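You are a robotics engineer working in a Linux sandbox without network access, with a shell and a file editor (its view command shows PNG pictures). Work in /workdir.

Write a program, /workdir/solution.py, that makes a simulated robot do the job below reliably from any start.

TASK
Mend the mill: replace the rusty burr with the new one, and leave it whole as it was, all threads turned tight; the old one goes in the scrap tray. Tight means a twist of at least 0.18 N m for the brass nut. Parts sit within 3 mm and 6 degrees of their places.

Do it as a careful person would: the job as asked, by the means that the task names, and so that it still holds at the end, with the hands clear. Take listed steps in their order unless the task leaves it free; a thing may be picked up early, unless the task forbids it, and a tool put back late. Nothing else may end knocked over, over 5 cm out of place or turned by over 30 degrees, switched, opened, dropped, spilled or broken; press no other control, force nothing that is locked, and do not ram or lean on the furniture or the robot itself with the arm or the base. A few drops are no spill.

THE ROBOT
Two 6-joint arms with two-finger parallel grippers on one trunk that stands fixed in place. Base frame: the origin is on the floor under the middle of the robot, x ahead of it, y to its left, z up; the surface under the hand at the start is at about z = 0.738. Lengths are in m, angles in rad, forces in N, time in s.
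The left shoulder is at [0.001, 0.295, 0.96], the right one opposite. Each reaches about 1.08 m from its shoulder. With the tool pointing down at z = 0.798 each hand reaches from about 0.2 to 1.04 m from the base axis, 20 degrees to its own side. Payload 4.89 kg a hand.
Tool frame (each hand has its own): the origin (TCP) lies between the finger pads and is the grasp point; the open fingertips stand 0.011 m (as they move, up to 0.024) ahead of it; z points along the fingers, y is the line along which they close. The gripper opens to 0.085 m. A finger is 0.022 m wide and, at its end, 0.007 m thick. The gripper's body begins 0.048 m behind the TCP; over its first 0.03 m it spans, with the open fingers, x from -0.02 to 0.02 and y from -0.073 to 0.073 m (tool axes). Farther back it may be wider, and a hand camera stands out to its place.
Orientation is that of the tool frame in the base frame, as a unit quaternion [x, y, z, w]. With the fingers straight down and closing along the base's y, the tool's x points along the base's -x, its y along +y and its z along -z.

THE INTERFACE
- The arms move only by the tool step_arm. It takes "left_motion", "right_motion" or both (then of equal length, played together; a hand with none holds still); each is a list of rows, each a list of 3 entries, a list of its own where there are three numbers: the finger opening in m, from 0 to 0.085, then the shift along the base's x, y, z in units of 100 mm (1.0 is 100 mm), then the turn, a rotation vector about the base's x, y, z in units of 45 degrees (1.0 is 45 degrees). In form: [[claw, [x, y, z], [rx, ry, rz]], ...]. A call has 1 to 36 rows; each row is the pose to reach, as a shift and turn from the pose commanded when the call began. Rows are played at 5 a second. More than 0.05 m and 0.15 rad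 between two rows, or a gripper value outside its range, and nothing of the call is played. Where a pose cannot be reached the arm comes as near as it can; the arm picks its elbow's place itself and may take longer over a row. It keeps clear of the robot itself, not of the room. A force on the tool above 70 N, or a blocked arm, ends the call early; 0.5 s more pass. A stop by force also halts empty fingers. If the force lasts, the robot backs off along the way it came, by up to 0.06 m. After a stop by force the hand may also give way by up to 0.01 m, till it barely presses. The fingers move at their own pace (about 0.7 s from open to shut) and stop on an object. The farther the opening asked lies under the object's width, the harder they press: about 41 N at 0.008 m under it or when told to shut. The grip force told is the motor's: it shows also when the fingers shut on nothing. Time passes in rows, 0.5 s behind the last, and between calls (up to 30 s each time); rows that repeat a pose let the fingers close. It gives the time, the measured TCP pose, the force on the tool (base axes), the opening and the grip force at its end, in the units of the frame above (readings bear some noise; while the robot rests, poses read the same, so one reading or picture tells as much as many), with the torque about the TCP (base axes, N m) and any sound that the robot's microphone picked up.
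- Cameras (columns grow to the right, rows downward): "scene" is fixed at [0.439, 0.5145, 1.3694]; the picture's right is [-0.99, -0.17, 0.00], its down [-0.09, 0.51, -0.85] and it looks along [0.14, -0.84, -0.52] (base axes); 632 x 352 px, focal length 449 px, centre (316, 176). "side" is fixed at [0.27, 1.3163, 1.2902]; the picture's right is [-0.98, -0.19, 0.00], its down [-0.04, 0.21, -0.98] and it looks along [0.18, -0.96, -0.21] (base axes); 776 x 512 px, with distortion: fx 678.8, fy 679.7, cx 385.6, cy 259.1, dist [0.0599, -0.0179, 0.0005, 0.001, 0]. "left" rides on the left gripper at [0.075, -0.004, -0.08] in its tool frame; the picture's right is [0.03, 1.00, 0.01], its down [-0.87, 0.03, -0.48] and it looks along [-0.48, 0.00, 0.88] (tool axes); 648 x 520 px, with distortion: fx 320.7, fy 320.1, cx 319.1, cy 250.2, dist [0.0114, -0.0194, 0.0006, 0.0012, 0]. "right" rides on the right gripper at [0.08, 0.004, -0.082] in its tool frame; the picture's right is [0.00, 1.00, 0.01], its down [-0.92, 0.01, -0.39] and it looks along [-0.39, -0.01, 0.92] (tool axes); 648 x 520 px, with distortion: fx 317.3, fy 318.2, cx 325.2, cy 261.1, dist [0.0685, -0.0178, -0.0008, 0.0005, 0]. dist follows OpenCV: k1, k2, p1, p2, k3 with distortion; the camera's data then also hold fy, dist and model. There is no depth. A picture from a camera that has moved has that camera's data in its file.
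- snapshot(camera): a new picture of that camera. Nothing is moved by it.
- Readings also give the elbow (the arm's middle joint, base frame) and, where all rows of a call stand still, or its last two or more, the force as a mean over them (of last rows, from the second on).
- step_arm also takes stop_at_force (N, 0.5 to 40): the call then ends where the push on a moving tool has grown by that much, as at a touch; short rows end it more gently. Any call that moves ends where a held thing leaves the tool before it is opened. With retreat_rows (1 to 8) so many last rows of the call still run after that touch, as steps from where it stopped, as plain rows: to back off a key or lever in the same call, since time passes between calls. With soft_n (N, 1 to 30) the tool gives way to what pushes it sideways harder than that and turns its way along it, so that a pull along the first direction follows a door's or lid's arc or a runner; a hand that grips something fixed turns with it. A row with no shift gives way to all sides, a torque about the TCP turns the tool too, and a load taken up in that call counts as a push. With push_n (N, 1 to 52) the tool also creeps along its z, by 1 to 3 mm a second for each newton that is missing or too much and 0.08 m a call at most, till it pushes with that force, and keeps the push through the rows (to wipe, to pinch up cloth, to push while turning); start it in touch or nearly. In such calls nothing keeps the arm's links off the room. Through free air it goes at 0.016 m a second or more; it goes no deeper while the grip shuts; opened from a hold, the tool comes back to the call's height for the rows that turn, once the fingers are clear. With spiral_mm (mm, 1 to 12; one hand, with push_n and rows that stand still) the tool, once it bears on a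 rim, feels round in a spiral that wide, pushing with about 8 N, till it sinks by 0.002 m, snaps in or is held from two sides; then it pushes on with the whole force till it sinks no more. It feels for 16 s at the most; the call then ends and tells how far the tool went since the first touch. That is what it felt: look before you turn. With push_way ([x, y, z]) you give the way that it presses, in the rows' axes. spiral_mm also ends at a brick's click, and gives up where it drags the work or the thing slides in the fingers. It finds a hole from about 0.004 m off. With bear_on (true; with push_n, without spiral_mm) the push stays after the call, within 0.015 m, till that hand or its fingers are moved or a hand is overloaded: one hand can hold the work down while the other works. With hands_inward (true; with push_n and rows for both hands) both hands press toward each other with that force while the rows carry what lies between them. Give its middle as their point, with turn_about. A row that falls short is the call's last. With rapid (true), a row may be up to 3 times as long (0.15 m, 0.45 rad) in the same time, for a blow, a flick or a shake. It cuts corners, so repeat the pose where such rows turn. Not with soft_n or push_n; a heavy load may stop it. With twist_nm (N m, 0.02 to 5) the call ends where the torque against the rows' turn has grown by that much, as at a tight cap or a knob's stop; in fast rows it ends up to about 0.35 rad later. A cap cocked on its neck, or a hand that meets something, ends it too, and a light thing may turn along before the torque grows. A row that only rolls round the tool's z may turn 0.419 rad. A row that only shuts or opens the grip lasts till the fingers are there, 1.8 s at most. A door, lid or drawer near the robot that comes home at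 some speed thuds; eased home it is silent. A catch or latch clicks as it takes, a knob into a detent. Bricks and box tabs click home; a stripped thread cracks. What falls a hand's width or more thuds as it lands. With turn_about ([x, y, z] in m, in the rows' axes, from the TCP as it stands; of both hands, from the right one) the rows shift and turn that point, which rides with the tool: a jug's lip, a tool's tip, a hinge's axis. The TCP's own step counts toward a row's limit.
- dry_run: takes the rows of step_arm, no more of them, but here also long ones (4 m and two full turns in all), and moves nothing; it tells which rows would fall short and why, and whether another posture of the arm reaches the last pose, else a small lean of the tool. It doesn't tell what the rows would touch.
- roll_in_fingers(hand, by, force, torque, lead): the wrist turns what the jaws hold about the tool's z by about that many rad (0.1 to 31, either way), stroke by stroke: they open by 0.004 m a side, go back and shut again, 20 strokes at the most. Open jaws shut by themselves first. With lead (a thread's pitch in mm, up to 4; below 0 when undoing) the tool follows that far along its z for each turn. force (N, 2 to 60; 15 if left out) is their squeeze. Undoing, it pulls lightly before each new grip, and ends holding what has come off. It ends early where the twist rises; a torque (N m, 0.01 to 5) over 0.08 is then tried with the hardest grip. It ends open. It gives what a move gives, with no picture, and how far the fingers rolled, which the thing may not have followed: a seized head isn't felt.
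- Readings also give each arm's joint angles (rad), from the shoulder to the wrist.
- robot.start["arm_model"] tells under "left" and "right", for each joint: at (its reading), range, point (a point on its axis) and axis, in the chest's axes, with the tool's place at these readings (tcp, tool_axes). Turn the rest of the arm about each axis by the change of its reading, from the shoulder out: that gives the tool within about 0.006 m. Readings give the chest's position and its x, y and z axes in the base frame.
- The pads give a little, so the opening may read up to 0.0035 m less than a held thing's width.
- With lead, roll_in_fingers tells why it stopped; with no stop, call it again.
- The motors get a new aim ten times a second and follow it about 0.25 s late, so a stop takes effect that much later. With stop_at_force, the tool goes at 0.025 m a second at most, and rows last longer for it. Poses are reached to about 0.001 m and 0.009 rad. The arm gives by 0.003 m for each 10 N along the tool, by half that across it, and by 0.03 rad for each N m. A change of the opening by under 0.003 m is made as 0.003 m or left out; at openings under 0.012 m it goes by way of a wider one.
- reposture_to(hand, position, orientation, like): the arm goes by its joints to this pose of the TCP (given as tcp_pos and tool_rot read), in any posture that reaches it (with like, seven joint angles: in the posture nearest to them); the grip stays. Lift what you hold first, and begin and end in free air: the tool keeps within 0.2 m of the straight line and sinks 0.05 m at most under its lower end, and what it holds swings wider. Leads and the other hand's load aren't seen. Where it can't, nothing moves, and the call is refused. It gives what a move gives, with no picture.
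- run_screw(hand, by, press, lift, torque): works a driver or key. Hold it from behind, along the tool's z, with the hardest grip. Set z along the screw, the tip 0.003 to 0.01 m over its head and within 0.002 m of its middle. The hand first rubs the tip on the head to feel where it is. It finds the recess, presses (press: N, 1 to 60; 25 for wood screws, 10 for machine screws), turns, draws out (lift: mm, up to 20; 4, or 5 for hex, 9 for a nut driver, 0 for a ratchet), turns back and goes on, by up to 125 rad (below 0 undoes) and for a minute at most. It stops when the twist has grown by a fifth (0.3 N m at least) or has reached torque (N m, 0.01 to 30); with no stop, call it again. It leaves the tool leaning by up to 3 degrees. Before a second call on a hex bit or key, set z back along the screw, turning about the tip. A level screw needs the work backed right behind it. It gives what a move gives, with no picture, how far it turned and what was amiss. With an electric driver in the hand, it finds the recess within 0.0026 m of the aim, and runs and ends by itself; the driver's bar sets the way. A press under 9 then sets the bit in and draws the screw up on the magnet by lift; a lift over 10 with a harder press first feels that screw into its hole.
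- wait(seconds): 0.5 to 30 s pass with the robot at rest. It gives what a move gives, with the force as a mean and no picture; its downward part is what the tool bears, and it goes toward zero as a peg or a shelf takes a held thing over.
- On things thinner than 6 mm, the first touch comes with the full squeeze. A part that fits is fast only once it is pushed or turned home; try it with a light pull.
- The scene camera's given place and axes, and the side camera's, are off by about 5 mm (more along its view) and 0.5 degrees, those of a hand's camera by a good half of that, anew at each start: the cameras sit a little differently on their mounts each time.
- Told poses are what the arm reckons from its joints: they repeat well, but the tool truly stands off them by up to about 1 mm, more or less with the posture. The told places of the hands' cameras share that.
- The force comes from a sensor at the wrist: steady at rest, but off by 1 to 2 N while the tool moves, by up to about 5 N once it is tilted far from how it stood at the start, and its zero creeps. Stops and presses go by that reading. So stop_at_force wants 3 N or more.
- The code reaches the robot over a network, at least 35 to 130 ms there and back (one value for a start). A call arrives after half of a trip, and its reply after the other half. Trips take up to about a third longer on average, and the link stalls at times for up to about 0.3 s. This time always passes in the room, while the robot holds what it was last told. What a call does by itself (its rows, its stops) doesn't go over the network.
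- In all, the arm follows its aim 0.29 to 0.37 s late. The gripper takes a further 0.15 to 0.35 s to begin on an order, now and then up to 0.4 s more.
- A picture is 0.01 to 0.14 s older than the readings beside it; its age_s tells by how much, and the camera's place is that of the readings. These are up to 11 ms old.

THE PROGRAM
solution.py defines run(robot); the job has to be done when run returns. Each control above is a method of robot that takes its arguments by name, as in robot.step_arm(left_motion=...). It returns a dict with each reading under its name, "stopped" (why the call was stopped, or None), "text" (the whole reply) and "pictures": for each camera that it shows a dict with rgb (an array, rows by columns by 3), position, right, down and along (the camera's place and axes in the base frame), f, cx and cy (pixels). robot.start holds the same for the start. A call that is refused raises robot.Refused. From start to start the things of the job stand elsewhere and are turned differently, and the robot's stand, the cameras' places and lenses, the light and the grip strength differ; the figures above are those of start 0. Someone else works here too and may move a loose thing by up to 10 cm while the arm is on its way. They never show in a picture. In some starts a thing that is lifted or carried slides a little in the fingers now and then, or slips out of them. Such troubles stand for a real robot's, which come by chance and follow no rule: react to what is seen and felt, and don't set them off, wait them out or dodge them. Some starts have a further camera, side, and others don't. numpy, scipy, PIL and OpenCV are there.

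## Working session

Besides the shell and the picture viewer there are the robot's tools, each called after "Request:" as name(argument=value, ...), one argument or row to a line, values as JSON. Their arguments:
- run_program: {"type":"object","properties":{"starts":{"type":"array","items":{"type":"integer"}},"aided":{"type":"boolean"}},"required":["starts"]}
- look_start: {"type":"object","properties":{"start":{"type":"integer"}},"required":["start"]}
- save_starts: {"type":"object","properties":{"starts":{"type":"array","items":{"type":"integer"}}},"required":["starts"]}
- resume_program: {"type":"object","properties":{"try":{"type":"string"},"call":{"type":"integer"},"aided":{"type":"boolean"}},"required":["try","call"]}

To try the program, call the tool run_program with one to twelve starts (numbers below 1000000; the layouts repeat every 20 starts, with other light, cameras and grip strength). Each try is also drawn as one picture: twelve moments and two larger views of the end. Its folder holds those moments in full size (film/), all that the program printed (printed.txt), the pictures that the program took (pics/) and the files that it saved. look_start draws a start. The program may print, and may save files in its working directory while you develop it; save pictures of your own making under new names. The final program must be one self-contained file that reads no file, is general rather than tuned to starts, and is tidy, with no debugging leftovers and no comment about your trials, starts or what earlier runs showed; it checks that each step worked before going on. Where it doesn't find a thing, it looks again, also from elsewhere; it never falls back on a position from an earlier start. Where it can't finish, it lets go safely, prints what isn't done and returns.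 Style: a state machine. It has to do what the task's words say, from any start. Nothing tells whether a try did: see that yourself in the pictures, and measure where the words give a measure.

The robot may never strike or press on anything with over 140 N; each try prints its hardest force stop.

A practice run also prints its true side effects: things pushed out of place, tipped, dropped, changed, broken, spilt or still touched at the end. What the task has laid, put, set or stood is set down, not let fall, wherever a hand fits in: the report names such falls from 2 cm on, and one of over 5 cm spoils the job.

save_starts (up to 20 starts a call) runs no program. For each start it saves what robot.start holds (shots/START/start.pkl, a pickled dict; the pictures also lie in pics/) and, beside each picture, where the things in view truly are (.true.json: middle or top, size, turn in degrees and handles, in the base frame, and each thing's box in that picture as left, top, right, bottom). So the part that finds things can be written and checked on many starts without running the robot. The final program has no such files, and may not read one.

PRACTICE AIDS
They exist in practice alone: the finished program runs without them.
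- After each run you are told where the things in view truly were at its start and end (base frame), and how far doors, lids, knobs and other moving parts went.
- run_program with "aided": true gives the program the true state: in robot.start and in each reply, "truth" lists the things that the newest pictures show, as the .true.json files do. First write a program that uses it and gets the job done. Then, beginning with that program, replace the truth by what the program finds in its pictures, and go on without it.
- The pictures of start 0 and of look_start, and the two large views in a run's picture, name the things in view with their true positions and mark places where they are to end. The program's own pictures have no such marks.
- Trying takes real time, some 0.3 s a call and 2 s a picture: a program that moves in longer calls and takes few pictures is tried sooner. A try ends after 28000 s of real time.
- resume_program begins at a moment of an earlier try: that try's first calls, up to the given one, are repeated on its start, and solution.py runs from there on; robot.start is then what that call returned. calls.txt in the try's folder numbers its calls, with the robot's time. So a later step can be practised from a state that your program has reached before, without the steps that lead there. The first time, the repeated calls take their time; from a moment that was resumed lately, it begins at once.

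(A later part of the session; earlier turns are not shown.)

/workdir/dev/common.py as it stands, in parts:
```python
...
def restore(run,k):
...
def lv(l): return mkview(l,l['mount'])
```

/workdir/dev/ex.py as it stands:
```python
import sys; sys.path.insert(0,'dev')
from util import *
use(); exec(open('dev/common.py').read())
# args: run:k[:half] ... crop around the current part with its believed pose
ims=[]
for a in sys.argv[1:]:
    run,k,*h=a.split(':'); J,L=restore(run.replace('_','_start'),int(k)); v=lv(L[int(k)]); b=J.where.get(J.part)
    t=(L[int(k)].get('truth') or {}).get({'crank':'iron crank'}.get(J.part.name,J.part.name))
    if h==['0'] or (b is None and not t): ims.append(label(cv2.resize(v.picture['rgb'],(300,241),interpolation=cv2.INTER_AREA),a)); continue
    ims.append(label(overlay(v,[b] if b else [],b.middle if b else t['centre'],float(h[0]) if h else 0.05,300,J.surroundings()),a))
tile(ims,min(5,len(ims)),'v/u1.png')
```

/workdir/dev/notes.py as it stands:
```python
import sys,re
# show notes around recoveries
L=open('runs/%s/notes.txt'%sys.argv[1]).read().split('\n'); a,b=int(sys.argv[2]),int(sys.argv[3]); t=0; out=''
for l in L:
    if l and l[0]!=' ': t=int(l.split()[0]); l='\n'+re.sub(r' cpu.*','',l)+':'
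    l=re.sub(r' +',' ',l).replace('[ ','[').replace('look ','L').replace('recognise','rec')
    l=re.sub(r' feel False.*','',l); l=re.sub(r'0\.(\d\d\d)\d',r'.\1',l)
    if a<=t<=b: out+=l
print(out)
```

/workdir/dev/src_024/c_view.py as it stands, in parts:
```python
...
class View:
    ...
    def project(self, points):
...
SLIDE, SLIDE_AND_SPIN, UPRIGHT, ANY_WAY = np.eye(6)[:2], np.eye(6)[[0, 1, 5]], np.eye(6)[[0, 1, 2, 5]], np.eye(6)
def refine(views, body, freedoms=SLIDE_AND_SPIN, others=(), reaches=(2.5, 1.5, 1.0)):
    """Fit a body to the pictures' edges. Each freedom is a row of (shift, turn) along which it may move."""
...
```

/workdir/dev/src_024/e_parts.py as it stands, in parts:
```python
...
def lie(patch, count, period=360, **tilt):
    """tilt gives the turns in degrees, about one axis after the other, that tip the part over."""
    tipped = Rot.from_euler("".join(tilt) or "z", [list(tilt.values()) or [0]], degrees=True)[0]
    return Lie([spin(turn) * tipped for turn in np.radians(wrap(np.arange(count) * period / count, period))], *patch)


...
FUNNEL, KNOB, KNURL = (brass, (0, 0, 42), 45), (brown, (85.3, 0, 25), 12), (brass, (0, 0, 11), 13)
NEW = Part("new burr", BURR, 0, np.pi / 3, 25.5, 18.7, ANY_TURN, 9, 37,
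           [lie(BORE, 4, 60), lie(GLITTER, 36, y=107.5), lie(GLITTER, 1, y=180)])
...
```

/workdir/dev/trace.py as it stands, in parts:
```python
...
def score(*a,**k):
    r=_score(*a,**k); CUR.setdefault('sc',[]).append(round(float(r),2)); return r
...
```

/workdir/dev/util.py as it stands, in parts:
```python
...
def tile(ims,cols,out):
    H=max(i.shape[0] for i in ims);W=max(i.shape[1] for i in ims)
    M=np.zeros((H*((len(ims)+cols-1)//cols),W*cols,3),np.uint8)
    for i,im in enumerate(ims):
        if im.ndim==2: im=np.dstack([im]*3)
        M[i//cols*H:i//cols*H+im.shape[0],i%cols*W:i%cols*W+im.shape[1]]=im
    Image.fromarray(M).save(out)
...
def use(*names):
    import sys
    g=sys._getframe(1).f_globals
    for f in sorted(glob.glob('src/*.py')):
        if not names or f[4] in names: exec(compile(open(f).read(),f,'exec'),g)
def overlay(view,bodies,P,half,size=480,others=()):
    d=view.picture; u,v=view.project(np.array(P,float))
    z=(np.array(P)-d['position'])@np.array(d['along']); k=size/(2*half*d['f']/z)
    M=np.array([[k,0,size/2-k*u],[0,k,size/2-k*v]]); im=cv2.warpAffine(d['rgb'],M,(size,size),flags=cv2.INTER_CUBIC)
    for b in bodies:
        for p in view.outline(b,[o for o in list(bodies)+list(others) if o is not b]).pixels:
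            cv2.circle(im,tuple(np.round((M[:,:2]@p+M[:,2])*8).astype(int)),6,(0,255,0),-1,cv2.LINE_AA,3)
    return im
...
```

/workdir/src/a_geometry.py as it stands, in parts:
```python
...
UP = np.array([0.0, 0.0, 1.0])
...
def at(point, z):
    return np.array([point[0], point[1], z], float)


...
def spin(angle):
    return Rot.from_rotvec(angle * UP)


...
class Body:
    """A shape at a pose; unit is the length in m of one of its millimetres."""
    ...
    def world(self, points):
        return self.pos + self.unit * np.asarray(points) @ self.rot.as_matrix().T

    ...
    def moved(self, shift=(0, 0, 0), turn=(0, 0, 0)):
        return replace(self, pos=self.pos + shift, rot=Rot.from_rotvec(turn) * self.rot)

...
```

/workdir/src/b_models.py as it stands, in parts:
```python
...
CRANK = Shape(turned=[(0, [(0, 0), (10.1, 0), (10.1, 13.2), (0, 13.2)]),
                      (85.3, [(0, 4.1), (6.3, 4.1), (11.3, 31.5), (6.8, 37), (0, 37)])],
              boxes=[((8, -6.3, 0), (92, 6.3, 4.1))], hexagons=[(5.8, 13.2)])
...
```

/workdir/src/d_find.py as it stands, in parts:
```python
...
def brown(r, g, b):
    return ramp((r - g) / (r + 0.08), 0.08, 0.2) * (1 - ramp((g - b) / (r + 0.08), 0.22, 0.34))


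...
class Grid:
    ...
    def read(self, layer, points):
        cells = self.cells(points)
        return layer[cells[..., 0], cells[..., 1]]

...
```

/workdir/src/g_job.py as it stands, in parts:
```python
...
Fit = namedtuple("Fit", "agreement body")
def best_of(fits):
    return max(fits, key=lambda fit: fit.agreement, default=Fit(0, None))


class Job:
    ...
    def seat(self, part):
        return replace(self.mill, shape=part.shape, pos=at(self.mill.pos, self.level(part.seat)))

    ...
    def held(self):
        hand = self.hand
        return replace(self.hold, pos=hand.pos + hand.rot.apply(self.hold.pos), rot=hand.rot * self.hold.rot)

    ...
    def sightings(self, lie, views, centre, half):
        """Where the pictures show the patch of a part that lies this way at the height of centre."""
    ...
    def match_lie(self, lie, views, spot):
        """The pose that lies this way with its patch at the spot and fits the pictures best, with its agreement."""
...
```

View /workdir/v/u1.png

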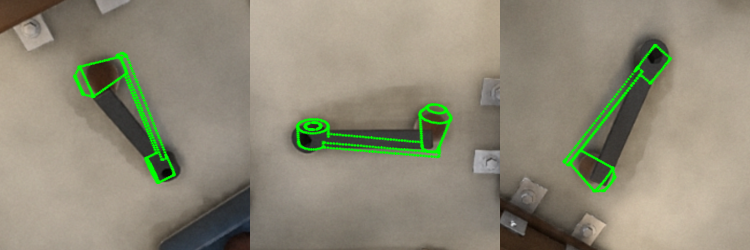

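```bash
cd /workdir && cat src/b_models.py src/a_geometry.py src/f_hand.py; cat dev/util.py | head -60
```

```text
# The mill's frame lies on its black plate, with z up the shaft and x along the crank.
# Its fittings are the shaft, the two pins, the drawer's knob, the case, the base and the brackets.
BOX = Shape(boxes=[((-44.9, -44.9, -4.3), (44.9, 44.9, 0)), ((-61.7, -61.7, -12.5), (61.7, 61.7, -4.3))])
FITTINGS = Shape(turned=[(0, [(0, 0), (5, 0), (5, 77), (3.7, 77), (3.7, 88), (0, 88)])],
                 boxes=[((-2, -35, 0), (2, -31, 10)), ((-2, 31, 0), (2, 35, 10)), ((-6, -72, -50), (6, -55, -38)),
                        ((-55, -55, -66), (55, 55, -12.5)), ((-61.7, -61.7, -74), (61.7, 61.7, -66)),
                        ((-85, -39, -74), (85, -21, -71)), ((-85, 21, -74), (85, 39, -71))])
BURR = Shape(turned=[(0, [(0, 0), (18.7, 0), (18, 8), (9, 24.4), (9, 36), (0, 36)])], hexagons=[(5.5, 0), (5.5, 36)])
HOPPER = Shape(turned=[(0, [(20, 0), (25.3, 0), (25.3, 23), (45.7, 49.1), (42.9, 53), (20, 24.7)]),
                       (0, [(6.1, 46), (10.3, 46), (10.3, 66.4), (6.1, 66.4)])],
               boxes=[((10, -5.7, 51.4), (41.4, 5.7, 52.8)), ((-41.4, -5.7, 51.4), (-10, 5.7, 52.8)),
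                      ((-7.1, 25, 0), (7.1, 40, 4.5)), ((-7.1, -40, 0), (7.1, -25, 4.5))])
CRANK = Shape(turned=[(0, [(0, 0), (10.1, 0), (10.1, 13.2), (0, 13.2)]),
                      (85.3, [(0, 4.1), (6.3, 4.1), (11.3, 31.5), (6.8, 37), (0, 37)])],
              boxes=[((8, -6.3, 0), (92, 6.3, 4.1))], hexagons=[(5.8, 13.2)])
NUT = Shape(turned=[(0, [(4.2, 0), (7.5, 0), (7.5, 3.7), (11.9, 4.6), (12, 17), (4.2, 17)])])


def tray_walls(length, width):
    x, y = length / MM / 2, width / MM / 2
    return Shape(boxes=[((-x, -y, -4), (x, 4 - y, 26)), ((-x, y - 4, -4), (x, y, 26)),
                        ((-x, -y, -4), (4 - x, y, 26)), ((x - 4, -y, -4), (x, y, 26))])


def finger_boxes(opening):
    """The gripper's fingers and their links, in the tool frame."""
    gap = opening / MM / 2
    halves = [((-11, gap, -14), (11, gap + 8, 24)), ((-13, gap + 3, -45), (13, gap + 20, 14)),
              ((-19, 5, -70), (19, gap + 35, -22))]
    return halves + [((x0, -y1, z0), (x1, -y0, z1)) for (x0, y0, z0), (x1, y1, z1) in halves]


PALM_CAMERA_WRIST = [((-42, -45, -180), (42, 45, -60)), ((40, -30, -120), (105, 30, -60)), ((-65, -65, -310), (65, 65, -180))]
import itertools
from collections import Counter, namedtuple
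from dataclasses import dataclass, replace
from functools import cached_property

import cv2
import numpy as np
from scipy import ndimage
from scipy.optimize import least_squares
from scipy.spatial.transform import Rotation as Rot

MM = 0.001
UP = np.array([0.0, 0.0, 1.0])


def wrap(angle, period=2 * np.pi):
    return (angle + period / 2) % period - period / 2


def at(point, z):
    return np.array([point[0], point[1], z], float)


def heading(angle):
    return np.stack([np.cos(angle), np.sin(angle), np.zeros_like(angle)], -1)


def bearing(vector):
    return np.arctan2(vector[..., 1], vector[..., 0])


def apart(a, b):
    """Distance as seen from above."""
    return np.linalg.norm((np.asarray(a) - b)[..., :2], axis=-1)


def spin(angle):
    return Rot.from_rotvec(angle * UP)


# ---------------------------------------------------------------- shapes


class Shape:
    """A solid, in mm, of turned profiles (x of the axis, [(r, z), ...]) and boxes (low, high).

    Hexagons (corner radius, z) are the mouths of bores.
    """

    SPACING = 1.5

    def __init__(self, turned=(), boxes=(), hexagons=()):
        self.turned = [(np.array([x, 0.0, 0.0]), np.array(profile, float)) for x, profile in turned]
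        self.boxes = np.array(boxes, float)
        self.sections = [self.section(profile) for _, profile in self.turned]
        self.creases = [self.circle(centre + z * UP, r) for centre, profile in self.turned for r, z in profile if r]
        for box in self.boxes:
            corners = np.array(list(itertools.product(*box.T)))
            self.creases += [self.line(a, b) for a, b in itertools.combinations(corners, 2) if (a != b).sum() == 1]
        for r, z in hexagons:
            corners = r * heading(np.arange(7) * np.pi / 3) + z * UP
            self.creases += [self.line(0.85 * a + 0.15 * b, 0.15 * a + 0.85 * b, 8) for a, b in zip(corners, corners[1:])]

    @staticmethod
    def section(profile):
        """The inside of a profile as a table of quarter millimetres."""
        table = np.zeros((400, 400), np.uint8)
        cv2.fillPoly(table, [np.round(profile * 4 + (0, 4)).astype(np.int32)], 1)
        return cv2.erode(table, np.ones((3, 3), np.uint8)) > 0

    def circle(self, centre, r):
        angles = np.linspace(0, 2 * np.pi, int(np.clip(2 * np.pi * r / self.SPACING, 32, 120)), endpoint=False)
        return centre + r * heading(angles), heading(angles + np.pi / 2)

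    def line(self, a, b, count=None):
        length = np.linalg.norm(b - a)
        count = count or min(int(length / self.SPACING), 40)
        share = (np.arange(count)[:, None] + 0.5) / max(count, 1)
        return a + share * (b - a), np.tile((b - a) / length, (count, 1))

    def edges(self, eye):
        """Points and tangents of the creases, and of the turned faces' limbs as seen from the eye."""
        curves = list(self.creases)
        for centre, profile in self.turned:
            for (r0, z0), (r1, z1) in zip(profile, profile[1:]):
                if z1 > z0:
                    graze = (r0 + (r1 - r0) * (eye[2] - z0) / (z1 - z0)) / (apart(eye, centre) + 1e-6)
                    for side in (-1, 1) if abs(graze) < 1 else ():
                        out = heading(bearing(eye - centre) + side * np.arccos(graze))
                        curves.append(self.line(centre + r0 * out + z0 * UP, centre + r1 * out + z1 * UP))
        return [np.concatenate(column) for column in zip(*curves)]

    def contains(self, points):
        inside = np.zeros(points.shape[:-1], bool)
        near = ((points > self.bounds[0]) & (points < self.bounds[1])).all(-1)
        points, hit = points[near], inside[near]
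        for (centre, _), table in zip(self.turned, self.sections):
            cell = np.clip(np.round([points[:, 2] * 4 + 4, apart(points, centre) * 4]), 0, 399).astype(int)
            hit |= table[cell[0], cell[1]]
        for low, high in self.boxes:
            hit |= ((points > low + 0.2) & (points < high - 0.2)).all(-1)
        inside[near] = hit
        return inside

    @cached_property
    def hull(self):
        return np.concatenate([points for points, _ in self.creases])

    @cached_property
    def bounds(self):
        return np.array([self.hull.min(0), self.hull.max(0)])


@dataclass(frozen=True, eq=False)
class Body:
    """A shape at a pose; unit is the length in m of one of its millimetres."""

    shape: Shape
    pos: np.ndarray
    rot: Rot
    unit: float = MM

    def world(self, points):
        return self.pos + self.unit * np.asarray(points) @ self.rot.as_matrix().T

    def local(self, points):
        return (points - self.pos) @ self.rot.as_matrix() / self.unit

    def moved(self, shift=(0, 0, 0), turn=(0, 0, 0)):
        return replace(self, pos=self.pos + shift, rot=Rot.from_rotvec(turn) * self.rot)

    @property
    def yaw(self):
        return bearing(self.rot.apply([1, 0, 0]))

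    @property
    def axis(self):
        return self.rot.apply(UP)

    @property
    def tilt(self):
        return np.arccos(np.clip(self.axis[2], -1, 1))

    @property
    def on_side(self):
        return abs(self.axis[2]) < 0.8

    @cached_property
    def middle(self):
        return self.world(self.shape.bounds.mean(0))

    @cached_property
    def hull(self):
        return self.world(self.shape.hull)

    @property
    def bottom(self):
        return self.hull[:, 2].min()

    def blocks(self, origins, directions, distances):
        """Which rays run through the body at one of the distances."""
        radius = np.linalg.norm(np.ptp(self.shape.bounds, axis=0)) * self.unit / 2
        hit = np.linalg.norm(np.cross(self.middle - origins, directions), axis=-1) < radius
        if hit.any():
            way = origins[hit, None] + directions[hit, None] * distances[:, None]
            hit[hit] = self.shape.contains(self.local(way)).any(1)
        return hit


# ---------------------------------------------------------------- hands


class Trouble(Exception):
    """A step did not go as it should."""


TIP = 0.024  # from the TCP to the ends of nearly shut fingers
DOWN = Rot.from_quat([0, 1, 0, 0])


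def attitude(yaw, pitch=0.0):
    """At yaw 0 the camera is on the robot's side; pitch leans the wrist away from the camera."""
    return Rot.from_euler("ZY", [yaw, pitch]) * DOWN


def backed(tcp, yaw, pitch, z):
    """Where the hand gets to by backing away along its fingers up to the height z."""
    return at(tcp + (z - tcp[2]) * np.tan(pitch) * heading(yaw), z)


class Hand:
    """One arm, moved by poses in the base frame."""

    SPAN, SIDE_STEP, WRIST_STEP, TOOL_LENGTH = 0.805, 0.133, 0.1, 0.242
    SWING, RANGE = 2.6, 2.85  # how far the wrist is rolled to either side of its middle: as a rule, and at most

    def __init__(self, robot, side):
        self.robot, self.side = robot, side
        self.outward = 1 if side == "left" else -1
        self.base = np.add(robot.start["chest position"], robot.start["arm_model"][side]["point"][0])
        self.home = self.base + (0.27, 0.1 * self.outward, 0.07)
        self.mount = np.zeros(6)
        self.yaw = self.pitch = 0.0
        self.holding = False
        self.read(robot.start)
        self.take_as_commanded(self.pos, self.rot)
        self.claw = min(self.width, 0.085)

    def read(self, reply):
        self.pos = np.array(reply[self.side + "_tcp_pos"])
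        self.rot = Rot.from_quat(reply[self.side + "_tool_rot"])
        self.twist = reply[self.side + "_wrist_torque"][2]
        self.width = reply[self.side + "_gripper_width"]
        self.time = reply["time_s"]

    def take_as_commanded(self, pos, rot):
        self.aim, self.aim_rot = pos, rot
        self.yaw += wrap(bearing(rot.apply([0, 1, 0])) - np.pi / 2 - self.yaw)
        self.pitch = np.arcsin(rot.apply(-UP) @ heading(self.yaw))

    def look(self):
        picture = self.robot.snapshot(camera=self.side)["pictures"][self.side]
        return View(picture, self.mount, [Body(Shape(boxes=finger_boxes(self.width)), self.pos, self.rot)], self.time)

    def reaches(self, points):
        """Whether the hand gets to these points, pointing down and clear of the other hand at its home."""
        distance = apart(points, self.base)
        out = np.sqrt(np.maximum(distance ** 2 - self.SIDE_STEP ** 2, 0)) - self.WRIST_STEP
        span = np.hypot(out, points[..., 2] + self.TOOL_LENGTH - self.base[2])
        return (distance > 0.27) & (span < self.SPAN) & (apart(points, self.home * (1, -1, 1)) > 0.24)

    def within_reach(self, point):
        """The point, or the first one on the way from there to the hand's home that it can reach."""
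        way = np.linspace(point, at(self.home, point[2]), 100)
        return way[self.reaches(way).argmax()]

    def middle_yaw(self, point):
        """The tool's yaw over a point with the wrist in the middle of its range."""
        return bearing(point - self.base) + self.outward * np.arcsin(self.SIDE_STEP / np.maximum(apart(point, self.base), 0.2))

    def forearm_end(self, wrist):
        yaw = self.middle_yaw(wrist)
        return wrist - self.WRIST_STEP * heading(yaw) + self.outward * self.SIDE_STEP * heading(yaw + np.pi / 2)

    def wound(self, yaw, point, period=2 * np.pi):
        middle = self.middle_yaw(point)
        return middle + wrap(yaw - middle, period)

    def eased(self, yaw, point, limit=SWING):
        """The nearest yaw that keeps the wrist off its stops."""
        middle = self.middle_yaw(point)
        return np.clip(yaw, middle - limit, middle + limit)

    def play(self, poses, **options):
        """One call of rows; true if it was ended by the force or twist that the options name."""
        rows = [[self.claw, ((pos - self.aim) * 10).tolist(), ((rot * self.aim_rot.inv()).as_rotvec() * 4 / np.pi).tolist()]
                for pos, rot in poses]
        reply, first_pitch = self.robot.step_arm(**{self.side + "_motion": rows}, **options), self.pitch
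        self.read(reply)
        self.take_as_commanded(*poses[-1])
        stop, pushing, last_pitch = reply["stopped"] or "", "push_n" in options, self.pitch
        astray = np.linalg.norm(self.pos - self.aim) > 0.01 or (self.rot * self.aim_rot.inv()).magnitude() > 0.08
        if stop or astray or pushing:
            self.take_as_commanded(self.pos, self.rot)
            self.pitch = np.median([first_pitch, self.pitch, last_pitch])
        if self.holding and ("left the tool" in stop or self.width < self.claw + 2 * MM):
            self.holding = False
            raise Trouble("it slipped out of the fingers")
        if (stop and not options) or (astray and not stop and not pushing):
            raise Trouble(stop or "the arm fell short")
        return bool(stop)

    def move(self, pos=None, yaw=None, pitch=None, claw=None, step=0.04, turn=0.13, hold=0, **options):
        """Go straight to a pose in rows of the given step and turn; true if stopped on the way."""
        self.claw = self.claw if claw is None else claw
        start = np.r_[self.aim, self.yaw, self.pitch]
        end = np.r_[self.aim if pos is None else pos, self.yaw if yaw is None else yaw, self.pitch if pitch is None else pitch]
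        shift, swing = np.linalg.norm((end - start)[:3]), np.linalg.norm((end - start)[3:])
        count = int(np.ceil(max(shift / step, swing / turn, 1)))
        path = [*np.linspace(start, end, count + 1)[1:], *[end] * hold]
        per_call = int(min(36, 3 * count / (swing + 1e-6)))
        for first in range(0, len(path), per_call):
            if self.play([(pose[:3], attitude(*pose[3:])) for pose in path[first:first + per_call]], **options):
                return True
        return False

    def fly(self, *pose, **how):
        """Move through free air, where the reading at the end shows what the arm takes as commanded."""
        self.move(*pose, hold=2, **how)
        self.aim = (self.aim + self.pos) / 2
        self.aim_rot = Rot.concatenate([self.aim_rot, self.rot]).mean()

    def rise(self, z):
        """Back away along the fingers, or straight up if they lean far over."""
        if self.aim[2] < z - 3 * MM:
            self.move(backed(self.aim, self.yaw, self.pitch * (self.pitch < 0.6), z), step=0.025)

    def feel(self, point, force=6, step=0.002):
        """Move gently toward a point until something bears twice at the same place; true if it does."""
        last = None
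        while self.move(point, step=step, stop_at_force=force):
            if last is not None and np.linalg.norm(point - self.pos) > np.linalg.norm(point - last) - 0.7 * MM:
                return True
            last = self.pos
        return False

    def wait_until(self, time):
        while self.time < time - 0.5:
            self.read(self.robot.wait(seconds=min(time - self.time, 30)))

    def spiral(self):
        self.play([(self.aim, self.aim_rot)] * 3, push_n=6, spiral_mm=2)

    def grip(self, width, slack=2.5 * MM):
        self.move(claw=max(width - slack - 9.5 * MM, 0), hold=3)
        if abs(self.width - width) > slack:
            raise Trouble("the fingers did not close on it")
        self.holding = True

    def release(self, by=16 * MM):
        self.holding = False
        self.move(claw=min(self.width + by, 0.085), hold=2)
import json,glob,pickle,numpy as np,cv2
from PIL import Image
def load(png):
    d=json.load(open(png[:-4]+'.json')); d['rgb']=np.array(Image.open(png).convert('RGB')); return d
def start(s): return pickle.load(open(f'shots/{s}/start.pkl','rb'))
def true(s):
    T={}
    for f in glob.glob(f'shots/{s}/pics/*.true.json'):
        for t in json.load(open(f))['things']:
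            if 'centre' in t: T[t['name']]=t
            elif 'top' in t: T.setdefault(t['name'],dict(t,centre=t['top']))
    return T
def proj(d,P):
    R=np.array([d['right'],d['down'],d['along']]); q=(np.asarray(P)-np.array(d['position']))@R.T
    z=np.maximum(q[...,2],1e-3); x=q[...,0]/z;y=q[...,1]/z
    k1,k2,p1,p2,k3=d.get('dist',[0]*5); r=x*x+y*y; g=1+k1*r+k2*r*r+k3*r**3
    u=(x*g+2*p1*x*y+p2*(r+2*x*x))*d['f']+d['cx']; v=(y*g+p1*(r+2*y*y)+2*p2*x*y)*d.get('fy',d['f'])+d['cy']
    u=np.where(r>3,-1e4,u)
    return np.stack([u,v],-1)
def samp(d,P):
    uv=proj(d,P).astype(np.float32); return cv2.remap(d['rgb'],uv[...,0],uv[...,1],cv2.INTER_CUBIC)
def tile(ims,cols,out):
    H=max(i.shape[0] for i in ims);W=max(i.shape[1] for i in ims)
    M=np.zeros((H*((len(ims)+cols-1)//cols),W*cols,3),np.uint8)
    for i,im in enumerate(ims):
        if im.ndim==2: im=np.dstack([im]*3)
        M[i//cols*H:i//cols*H+im.shape[0],i%cols*W:i%cols*W+im.shape[1]]=im
    Image.fromarray(M).save(out)
def label(im,t):
    im=np.ascontiguousarray(im); cv2.putText(im,str(t),(3,14),0,0.45,(255,0,255),1); return im
def runlog(run):
    L=pickle.load(open(f'runs/{run}/log.pkl','rb'))
    fs=[f for f in sorted(glob.glob(f'runs/{run}/pics/*.png')) if not f.split('/')[-1].startswith('000')]
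    for l,f in zip(L,fs[max(len(fs)-len(L),0):]): l['file']=f
    return L
def crop(d,P,half,size=360):
    u,v=proj(d,P); 
    z=(np.array(P)-d['position'])@np.array(d['along']); h=half*d['f']/z; k=size/(2*h)
    M=np.array([[k,0,size/2-k*u],[0,k,size/2-k*v]])
    return cv2.warpAffine(d['rgb'],M,(size,size),flags=cv2.INTER_CUBIC),M
def use(*names):
    import sys
    g=sys._getframe(1).f_globals
    for f in sorted(glob.glob('src/*.py')):
        if not names or f[4] in names: exec(compile(open(f).read(),f,'exec'),g)
def overlay(view,bodies,P,half,size=480,others=()):
    d=view.picture; u,v=view.project(np.array(P,float))
    z=(np.array(P)-d['position'])@np.array(d['along']); k=size/(2*half*d['f']/z)
    M=np.array([[k,0,size/2-k*u],[0,k,size/2-k*v]]); im=cv2.warpAffine(d['rgb'],M,(size,size),flags=cv2.INTER_CUBIC)
    for b in bodies:
        for p in view.outline(b,[o for o in list(bodies)+list(others) if o is not b]).pixels:
            cv2.circle(im,tuple(np.round((M[:,:2]@p+M[:,2])*8).astype(int)),6,(0,255,0),-1,cv2.LINE_AA,3)
    return im
np.set_printoptions(suppress=True,linewidth=200,precision=3)
```

```bash
cd /workdir && cat > dev/u20.py <<'E'
import sys,time; sys.path.insert(0,'dev')
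from util import *
use(); exec(open('dev/common.py').read())
J,L=restore('025_start136',43); V=[lv(L[i]) for i in (41,42,43)]
tile([overlay(v,[],np.array([0.535,-0.367,0.76]),0.07,400,[]) for v in V],3,'v/u1.png')
# stable resting faces of each part
from scipy.spatial import ConvexHull
print(J.table, J.mill.unit)
E
python3 dev/u20.py; grep -i "crank" runs/025_start136/*.txt | grep -v "^runs/025_start136/printed" | head; ls runs/025_start136
```

```text
0.7424417027179454 0.0009807291525263007
runs/025_start136/notes.txt:235 PICK crank cpu 6
runs/025_start136/notes.txt:246 PARK crank cpu 6
runs/025_start136/notes.txt:417 PICK crank cpu 9
runs/025_start136/notes.txt:438 FIT crank cpu 10
runs/025_start136/notes.txt:439 RECOVER crank cpu 10
runs/025_start136/notes.txt:443 FIND_PART crank cpu 10
runs/025_start136/notes.txt:460 PICK crank cpu 16
runs/025_start136/notes.txt:490 FIT crank cpu 16
runs/025_start136/notes.txt:496 RECOVER crank cpu 16
runs/025_start136/notes.txt:498 FIND_PART crank cpu 16
calls.txt
film
film.png
log.pkl
maps.pkl
notes.txt
pics
printed.txt
solution.py
```

View /workdir/v/u1.png

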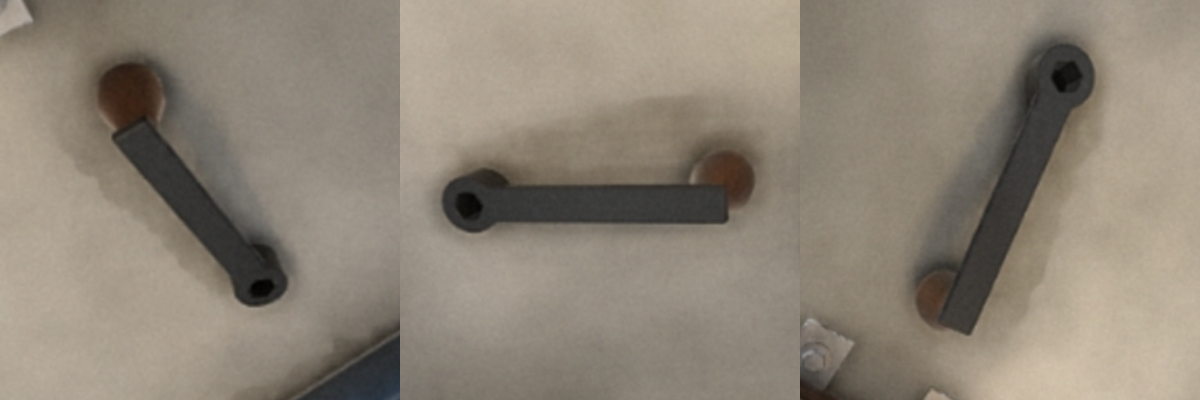

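```bash
cd /workdir && cat > dev/u20.py <<'E'
import sys,time; sys.path.insert(0,'dev')
from util import *
use(); exec(open('dev/common.py').read())
J,L=restore('025_start136',43); V=[lv(L[i]) for i in (41,42,43)]
place=at(L[43]['pos'],J.table)
H=CRANK.hull; hub=H[:,0]<12; F=[]
for x in range(120,250,15):
    ys=np.arange(-30,30,0.1); 
    y=min(ys,key=lambda y:(lambda z:abs(z[hub].min()-z[~hub&(H[:,0]>70)].min()))(Rot.from_euler('xy',[x,y],degrees=True).apply(H)[:,2]))
    l=lie(KNOB,120,x=x,y=y)
    for _,s in J.sightings(l,V,place,0.1)[:1]:
        f=J.match_lie(l,V,s); p=refine(V,f.body,ANY_WAY); p=refine(V,p,ANY_WAY); F.append(Fit(score(V,p),p)); print(x,round(y,1),round(f.agreement,2),round(F[-1].agreement,2),p.rot.as_euler('xyz',degrees=True),p.bottom-J.table)
b=best_of(F).body
tile([overlay(v,[b],b.middle,0.07,400,[]) for v in V],3,'v/u1.png')
E
python3 dev/u20.py
```

```text
120 -6.8 0.21 0.24 [121.199  -3.337  87.148] -0.004029648877354353
135 -9.6 0.2 0.21 [133.907  -8.995  85.657] 0.0003166428174600222
150 -12.4 0.3 0.48 [163.699 -15.02   84.465] -0.0008724908748151128
165 -14.3 0.49 0.56 [176.198 -14.446  84.496] -0.000543840013405128
180 -15.0 0.54 0.56 [176.234 -14.44   84.5  ] -0.0005446650630628325
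195 -14.3 0.45 0.51 [-175.354  -14.431   84.609] -0.0003746153779032868
210 -12.4 0.21 0.22 [-150.899  -11.976   75.525] -0.0007043508325605963
225 -9.6 0.21 0.21 [-142.964  -10.378   82.277] 0.0012072539985895636
240 -6.8 0.22 0.23 [-120.973   -5.127   80.128] -0.001849587671170716
```

View /workdir/v/u1.png

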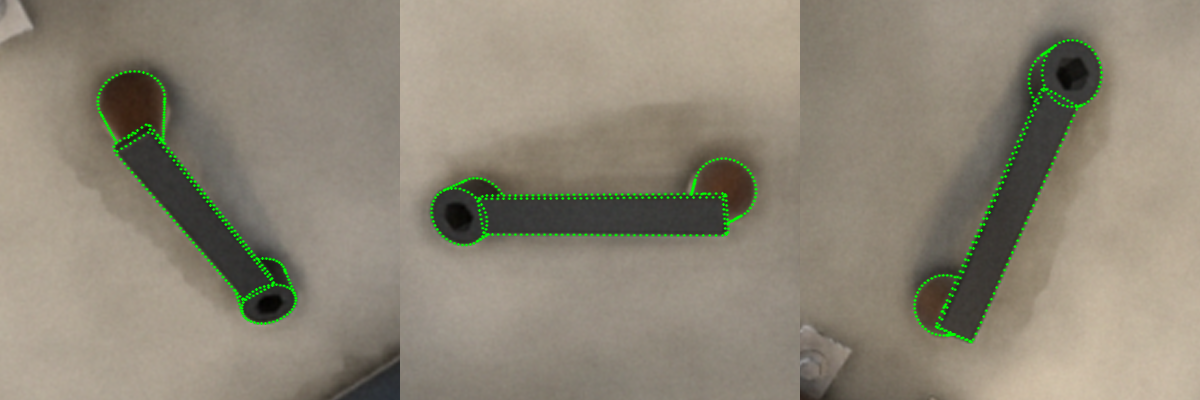

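```bash
cd /workdir && python3 dev/notes.py 025_start132 330 640 | cut -c1-1500 | head -12; echo; python3 dev/notes.py 025_start128 0 1400 | grep -E "FIND_PART|thud|TURN_UP|MOVE_OUT|PICK_OUT" | cut -c1-420
```

```text
440 RECOVER new burr: feel True [0. 0.1 122.8] [-0.8, -0.3, 0.8]
445 FIND_PART new burr: L23 on_shaft [.537 -.006 .817] yaw -97.0 tilt 0.0 [0.46]
448 PICK hopper: grip [.413 -.158 .815] yaw 86 pitch 0.00 w 20.9 room 30.0  L24 rec [.413 -.158 .743] yaw -94.5 tilt 0.0 [0.65] L25 rec [.413 -.158 .743] yaw -94.3 tilt 0.0 [0.62] L26 rec [.413 -.158 .743] yaw -94.4 tilt 0.0 [0.57] width .020
466 FIT hopper: L27 hold True [-0.1 0.6 72.2] -> [-0.1 0.2 72.2] [.537 -.007 .920] yaw -94.9 tilt 0.0 [0.57, 0.02]
488 CHECK_FIT hopper: L28 on_shaft [.537 -.006 0.818 ] yaw -93.4 tilt 0.0 [0.56]
489 PICK crank: grip [.705 -.343 0.773 ] yaw -5 pitch 0.00 w 20.9 room 30.0  L29 rec [0.706 -.343 .743] yaw -95.3 tilt 0.0 [0.6] L30 rec [.706 -.343 .743] yaw -95.4 tilt 0.0 [0.57] L31 rec [0.706 -.343 .743] yaw -95.3 tilt 0.0 [0.56] width .020
510 FIT crank: L32 hold True [-0.2 -0.4 30.2] -> [-0.2 -0.1 30.2] [.537 -.006 .920] yaw -94.4 tilt 0.0 [0.53, 0.07]
525 CHECK_FIT crank: L33 on_shaft [.537 -.006 .885] yaw -94.4 tilt 3.3 [0.55]
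526 PICK brass nut: grip [.493 .185 .770] yaw 51 pitch 0.00 w 24.8 room 30.0  L34 rec [.493 .185 .743] yaw 125.9 tilt 0.0 [0.62] L35 rec [.493 .185 .743] yaw 128.4 tilt 0.0 [0.62] L36 rec [.493 .185 .743] yaw 121.1 tilt 0.0 [0.71] width .024
548 FIT brass nut: L37 hold True [0.1 -0. 27.7] -> [-0.2 -0.2 27.7] [.537 -.006 .920] yaw -115.0 tilt 0.0 [0.59, 0.37] feel True [0.1 0.2 8. ] [0.0, -0.4, 0.9]
562 CHECK_FIT brass nut: L38 on_shaft [.537 -.006 .904] yaw -83.0 tilt 0.0 [0.69]

240 FIND_PART hopper: L15 on_shaft [.606 -.223 .820] yaw -104.8 tilt 0.0 [0.64]
381 FIND_PART hopper: L28 L29 L30 L31 examine [.662 .087 .745] yaw 73.7 tilt 0.0 [0.66, 0.1, 0.66]
626 FIND_PART crank: L45 L46 L47 L48 examine [.503 -.343 .755] yaw 162.4 tilt 80.0 [0.13, 0.16, 0.09, 0.18] L49 L50 L51 examine [.360 -.156 .745] yaw -104.5 tilt 1.5 [0.16, 0.07, 0.08, 0.2] L52 L53 L54 L55 examine [.895 -.339 .755] yaw -17.1 tilt 80.0 [0.09, 0.13, 0.1, 0.14] L56 L57 L58 examine [0.646 -.296 .820] yaw 74.6 tilt 0.0 [0.14, 0.1, 0.13, 0.14] L59 L60 L61 L62 examine [.546 -.288 .830] yaw 74.6 tilt 80.0 [0
1004 FIND_PART crank: L92 L93 L94 L95 examine [.537 -.241 .830] yaw -11.5 tilt 80.0 [0.06, 0.1, 0.07, 0.11] L96 L97 L98 examine [.692 -.193 .820] yaw 165.2 tilt 0.0 [0.1, 0.08, 0.05, 0.11] L99 L100 L101 L102 examine [.492 -.339 .745] yaw -108.7 tilt 0.0 [0.61, 0.16, 0.09, 0.61]
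```

```bash
cd /workdir && python3 dev/notes.py 025_start132 280 441 | cut -c1-1500 | tail -3; echo; python3 dev/notes.py 025_start128 200 245 | cut -c1-600; python3 dev/notes.py 025_start128 580 1010 | cut -c1-1500; python3 dev/ex.py 025_128:45:0 025_128:46:0 025_128:47:0 025_128:48:0 025_128:52:0 025_128:92:0 025_128:99:0 025_128:100:0 025_128:101:0 025_128:102:0
```

```text
283 FIT new burr: L22 hold True [0.6 0.2 50. ] -> [0.8 0.2 50. ] [.538 -.006 .920] yaw 24.0 tilt 0.0 [0.52, 0.26] feel True [0.2 0.2 24.3] [-0.4, 0.3, 0.4] SPIRAL [.538 -.006 .889] feel True [-0.1 -0.3 24.2] [0.8, 0.3, 0.3] feel True [-0.6 -0.7 24.3] [1.0, -1.3, 0.1] SPIRAL [.537 -.006 .889] feel True [0. -0.1 24.2] [0.2, 0.1, 0.4] feel True [-0.4 -0.5 24.2] [-0.3, -0.4, 0.2] SPIRAL [.537 -.006 .889] feel True [0.1 -0.1 24.2] [-0.2, 0.8, -0.1] feel True [-0.5 -0.6 24.3] [0.4, 0.0, 0.4] SPIRAL [.537 -0.007 .889] feel True [0.4 0.4 24.2] [-4.1, -3.9, 0.9] feel True [0.4 0.3 24.5] [-0.3, -5.1, 0.2] SPIRAL [.538 -.006 .889] feel True [0.6 0.8 24.2] [-0.3, -4.8, 0.3] feel True [0.2 0.2 24.2] [-1.0, -6.2, 0.8] STOP 423.4 [.538 -.006 .889] stopped in row 3 (right hand): it sank and bears again, or is held from two sides; the commanded pose is now t SPIRAL [.538 -.006 .889] feel True [0.1 0.2 24.2] [0.6, -0.6, 0.9] feel True [0.2 -0. 24.3] [0.1, -0.2, 0.4] STOP 434.1 [.538 -.006 0.89 ] stopped in row 3 (right hand): it sank and bears again, or is held from two sides; the commanded pose is now t SPIRAL [.538 -.006 0.89 ] feel True [0.1 0.2 24.3] [-0.9, -0.7, 0.4] feel True [0. -0.1 -72.4] [-1.0, -0.5, -5.2]
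440 RECOVER new burr: feel True [0. 0.1 122.8] [-0.8, -0.3, 0.8]


207 PARK crank: feel True [0. -0.1 9.8] [0.7, -0.5, 0.6] L14 rec [.482 -.380 .745] yaw -104.3 tilt 0.0 [0.62]
222 PICK hopper: grip [.606 -.223 .892] yaw 75 pitch 0.00 w 21.0 room 5.5  width .021 STOP 238.0 [.606 -.224 0.961 ] stopped in row 18 (right hand): the held thing left the tool; the commanded pose is now the measured one
238 RECOVER hopper:
240 FIND_PART hopper: L15 on_shaft [.606 -.223 .820] yaw -104.8 tilt 0.0 [0.64]
245 PICK hopper: grip [.606 -.223 .893] yaw 75 pitch 0.00 w 21.0 room 5.8  width .021

598 CHECK_FIT hopper: L41 on_shaft [.606 -.223 .820] yaw -104.6 tilt 0.0 [0.63]
600 PICK crank: grip [.482 -.380 .775] yaw -14 pitch 0.00 w 21.0 room 30.0  L42 rec [.482 -.380 .745] yaw -104.4 tilt 0.0 [0.62] L43 rec [.482 -.379 .745] yaw -104.4 tilt 0.0 [0.64] L44 rec [.482 -.380 .745] yaw -104.2 tilt 0.0 [0.63] width .021
620 FIT crank: STOP 622.1 [.481 -0.38 .891] stopped in row 5 (right hand): the held thing left the tool; the commanded pose is now the measured one
622 RECOVER crank:
626 FIND_PART crank: L45 L46 L47 L48 examine [.503 -.343 .755] yaw 162.4 tilt 80.0 [0.13, 0.16, 0.09, 0.18] L49 L50 L51 examine [.360 -.156 .745] yaw -104.5 tilt 1.5 [0.16, 0.07, 0.08, 0.2] L52 L53 L54 L55 examine [.895 -.339 .755] yaw -17.1 tilt 80.0 [0.09, 0.13, 0.1, 0.14] L56 L57 L58 examine [0.646 -.296 .820] yaw 74.6 tilt 0.0 [0.14, 0.1, 0.13, 0.14] L59 L60 L61 L62 examine [.546 -.288 .830] yaw 74.6 tilt 80.0 [0.1, 0.08, 0.11, 0.13] L63 L64 L65 examine [.652 -.184 .830] yaw -104.9 tilt 80.0 [0.07, 0.04, 0.12, 0.11] L66 L67 L68 L69 examine None None L70 L71 L72 L73 examine [.381 -0.122 .745] yaw 75.2 tilt 0.0 [0.2, 0.13] L74 L75 L76 examine [.566 -.157 .820] yaw -104.7 tilt 0.0 [0.15, 0.1, 0.11, 0.15] L77 L78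 L79 L80 examine [0.643 -.290 .820] yaw 165.0 tilt 0.0 [0.18, 0.11, 0.14, 0.13] L81 L82 L83 examine [.517 -.180 .745] yaw 31.8 tilt 0.0 [0.08, 0.09] L84 L85 L86 L87 examine [.550 -.170 .828] yaw -15.0 tilt 75.1 [0.11, 0.1, 0.11, 0.16] L88 L89 L90 examine [.394 -.082 .745] yaw 75.2 tilt 0.0 [0.25, 0.16, 0.15, 0.15]
969 PICK hopper: grip [.606 -.223 0.893 ] yaw 75 pitch 0.00 w 21.0 room 5.6  width .021
990 PARK hopper: feel True [0.4 0.1 12.9] [0.7, -0.5, -1.6] L91 rec [.690 -.051 .745] yaw -104.2 tilt 0.0 [0.66]
1004 FIND_PART crank: L92 L93 L94 L95 examine [.537 -.241 .830] yaw -11.5 tilt 80.0 [0.06, 0.1, 0.07, 0.11] L96 L97 L98 examine [.692 -.193 .820] yaw 165.2 tilt 0.0 [0.1, 0.08, 0.05, 0.11] L99 L100 L101 L102 examine [.492 -.339 .745] yaw -108.7 tilt 0.0 [0.61, 0.16, 0.09, 0.61]
```

View /workdir/v/u1.png

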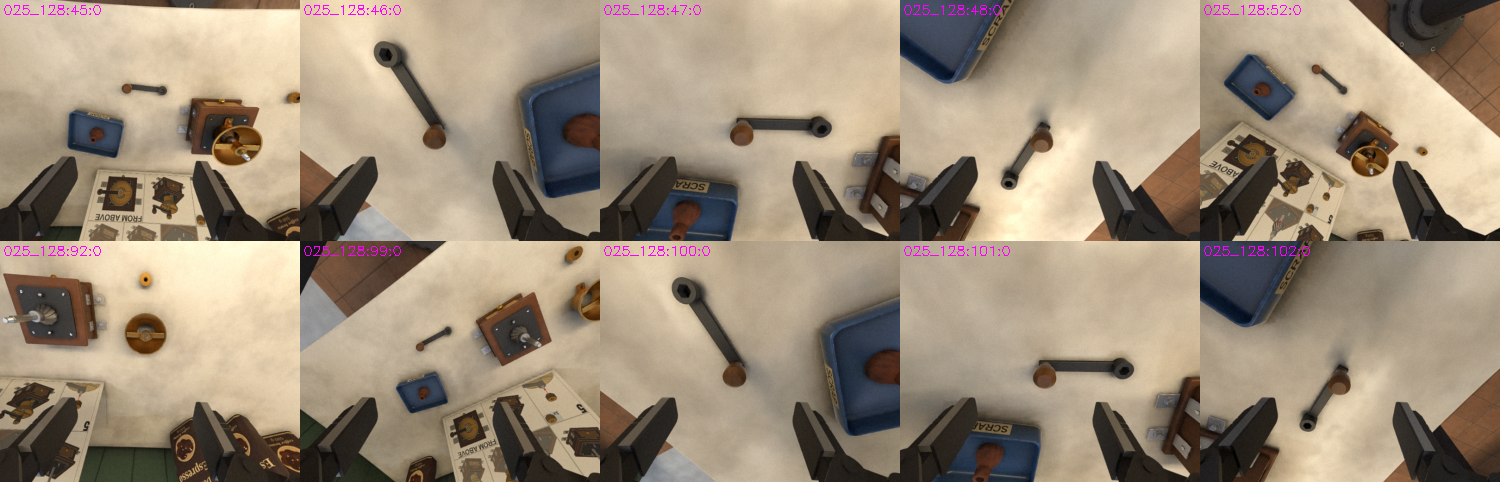

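```bash
cd /workdir && cat > dev/u21.py <<'E'
import sys,time; sys.path.insert(0,'dev')
from util import *
use(); exec(open('dev/common.py').read())
ims=[]
for k in (48,102):
    J,L=restore('025_start128',k); V=[lv(L[i]) for i in (k-2,k-1,k)]
    place=at(L[k]['pos'],J.table); print(place)
    for l in J.part.lies:
        print([(round(c,2),s.round(3)) for c,s in J.sightings(l,V,place,0.1)[:3]])
    for v in V: ims.append(cv2.resize((brown(*cv2.split(v.colour))*255).astype(np.uint8),(324,260)))
b=Body(CRANK,np.array([.492,-.339,.745]),spin(np.radians(-108.7)),J.mill.unit); print(b.world(KNOB[1]))
for v in V: 
    p=v.project(b.world((85.3,0,33))).astype(int); print(v.colour[p[1],p[0]])
tile(ims,3,'v/u1.png')
E
python3 dev/u21.py
```

```text
[ 0.468 -0.425  0.745]
[(np.float64(0.59), array([ 0.567, -0.523,  0.771])), (np.float64(0.56), array([ 0.465, -0.421,  0.771]))]
[(np.float64(0.2), array([ 0.458, -0.425,  0.756]))]
[(np.float64(0.2), array([ 0.458, -0.425,  0.756]))]
[ 0.466 -0.427  0.745]
[(np.float64(0.57), array([ 0.466, -0.421,  0.771])), (np.float64(0.56), array([ 0.565, -0.523,  0.771]))]
[(np.float64(0.2), array([ 0.456, -0.425,  0.756]))]
[(np.float64(0.2), array([ 0.456, -0.425,  0.756]))]
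[ 0.464 -0.421  0.77 ]
[0.405 0.294 0.244]
[0.505 0.382 0.341]
[0.588 0.492 0.401]
```

```bash
cd /workdir && python3 dev/notes.py 025_start132 240 282 | cut -c1-600; cat > dev/u22.py <<'E'
import sys,time; sys.path.insert(0,'dev')
from util import *
use(); exec(open('dev/common.py').read())
ims=[]
for k in (20,21,22,23):
    J,L=restore('025_start132',k); v=lv(L[k]); b=J.held() if k==22 else J.where.get(NEW) or J.seat(NEW)
    b=refine([v],b,SLIDE)
    print(k,round(np.degrees(b.yaw),1),[round(score([v],b.moved(turn=np.radians(t)*UP)),3) for t in range(-15,16,3)])
    ims.append(np.vstack([overlay(v,bb,b.world([0,0,36]),0.014,300) for bb in ([b],[])]))
print(np.degrees(J.mill.yaw),J.mill.unit)
tile(ims,4,'v/u1.png')
E
python3 dev/u22.py; grep -c SPIRAL runs/02[0-5]*/notes.txt | grep -v ":0" | tr '\n' ' '
```

```text
244 SCRAP rusty burr: L16 tray [.540 -.311 .747] yaw 78.7 tilt 0.0 feel True [0.2 -0.1 10.1] [0.1, -0.1, 0.5] L17 rec [.540 -.310 .747] yaw -123.6 tilt 0.0 [0.63]
260 CHECK_SCRAP rusty burr: L18 tray [.539 -.310 .747] yaw 78.2 tilt 0.0
264 PICK new burr: grip [.617 .197 .792] yaw 32 pitch 0.00 w 18.8 room 30.0  L19 rec [.617 0.198 .743] yaw 8.1 tilt 0.0 [0.51] L20 rec [.618 0.198 .743] yaw 10.5 tilt 0.0 [0.49] L21 rec [.618 .198 .743] yaw 9.5 tilt 0.0 [0.44] width .018
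20 8.1 [np.float64(0.446), np.float64(0.462), np.float64(0.476), np.float64(0.484), np.float64(0.495), np.float64(0.507), np.float64(0.496), np.float64(0.496), np.float64(0.491), np.float64(0.475), np.float64(0.468)]
21 10.5 [np.float64(0.4), np.float64(0.406), np.float64(0.423), np.float64(0.439), np.float64(0.434), np.float64(0.436), np.float64(0.439), np.float64(0.427), np.float64(0.414), np.float64(0.401), np.float64(0.389)]
22 25.1 [np.float64(0.485), np.float64(0.498), np.float64(0.516), np.float64(0.531), np.float64(0.537), np.float64(0.538), np.float64(0.54), np.float64(0.529), np.float64(0.513), np.float64(0.5), np.float64(0.481)]
23 -94.6 [np.float64(0.383), np.float64(0.392), np.float64(0.393), np.float64(0.394), np.float64(0.397), np.float64(0.392), np.float64(0.392), np.float64(0.387), np.float64(0.379), np.float64(0.378), np.float64(0.369)]
-94.61873172555237 0.0010074151514663568
runs/020_start105/notes.txt:1 runs/025_start128/notes.txt:7 runs/025_start132/notes.txt:7 runs/025_start137/notes.txt:1 
```

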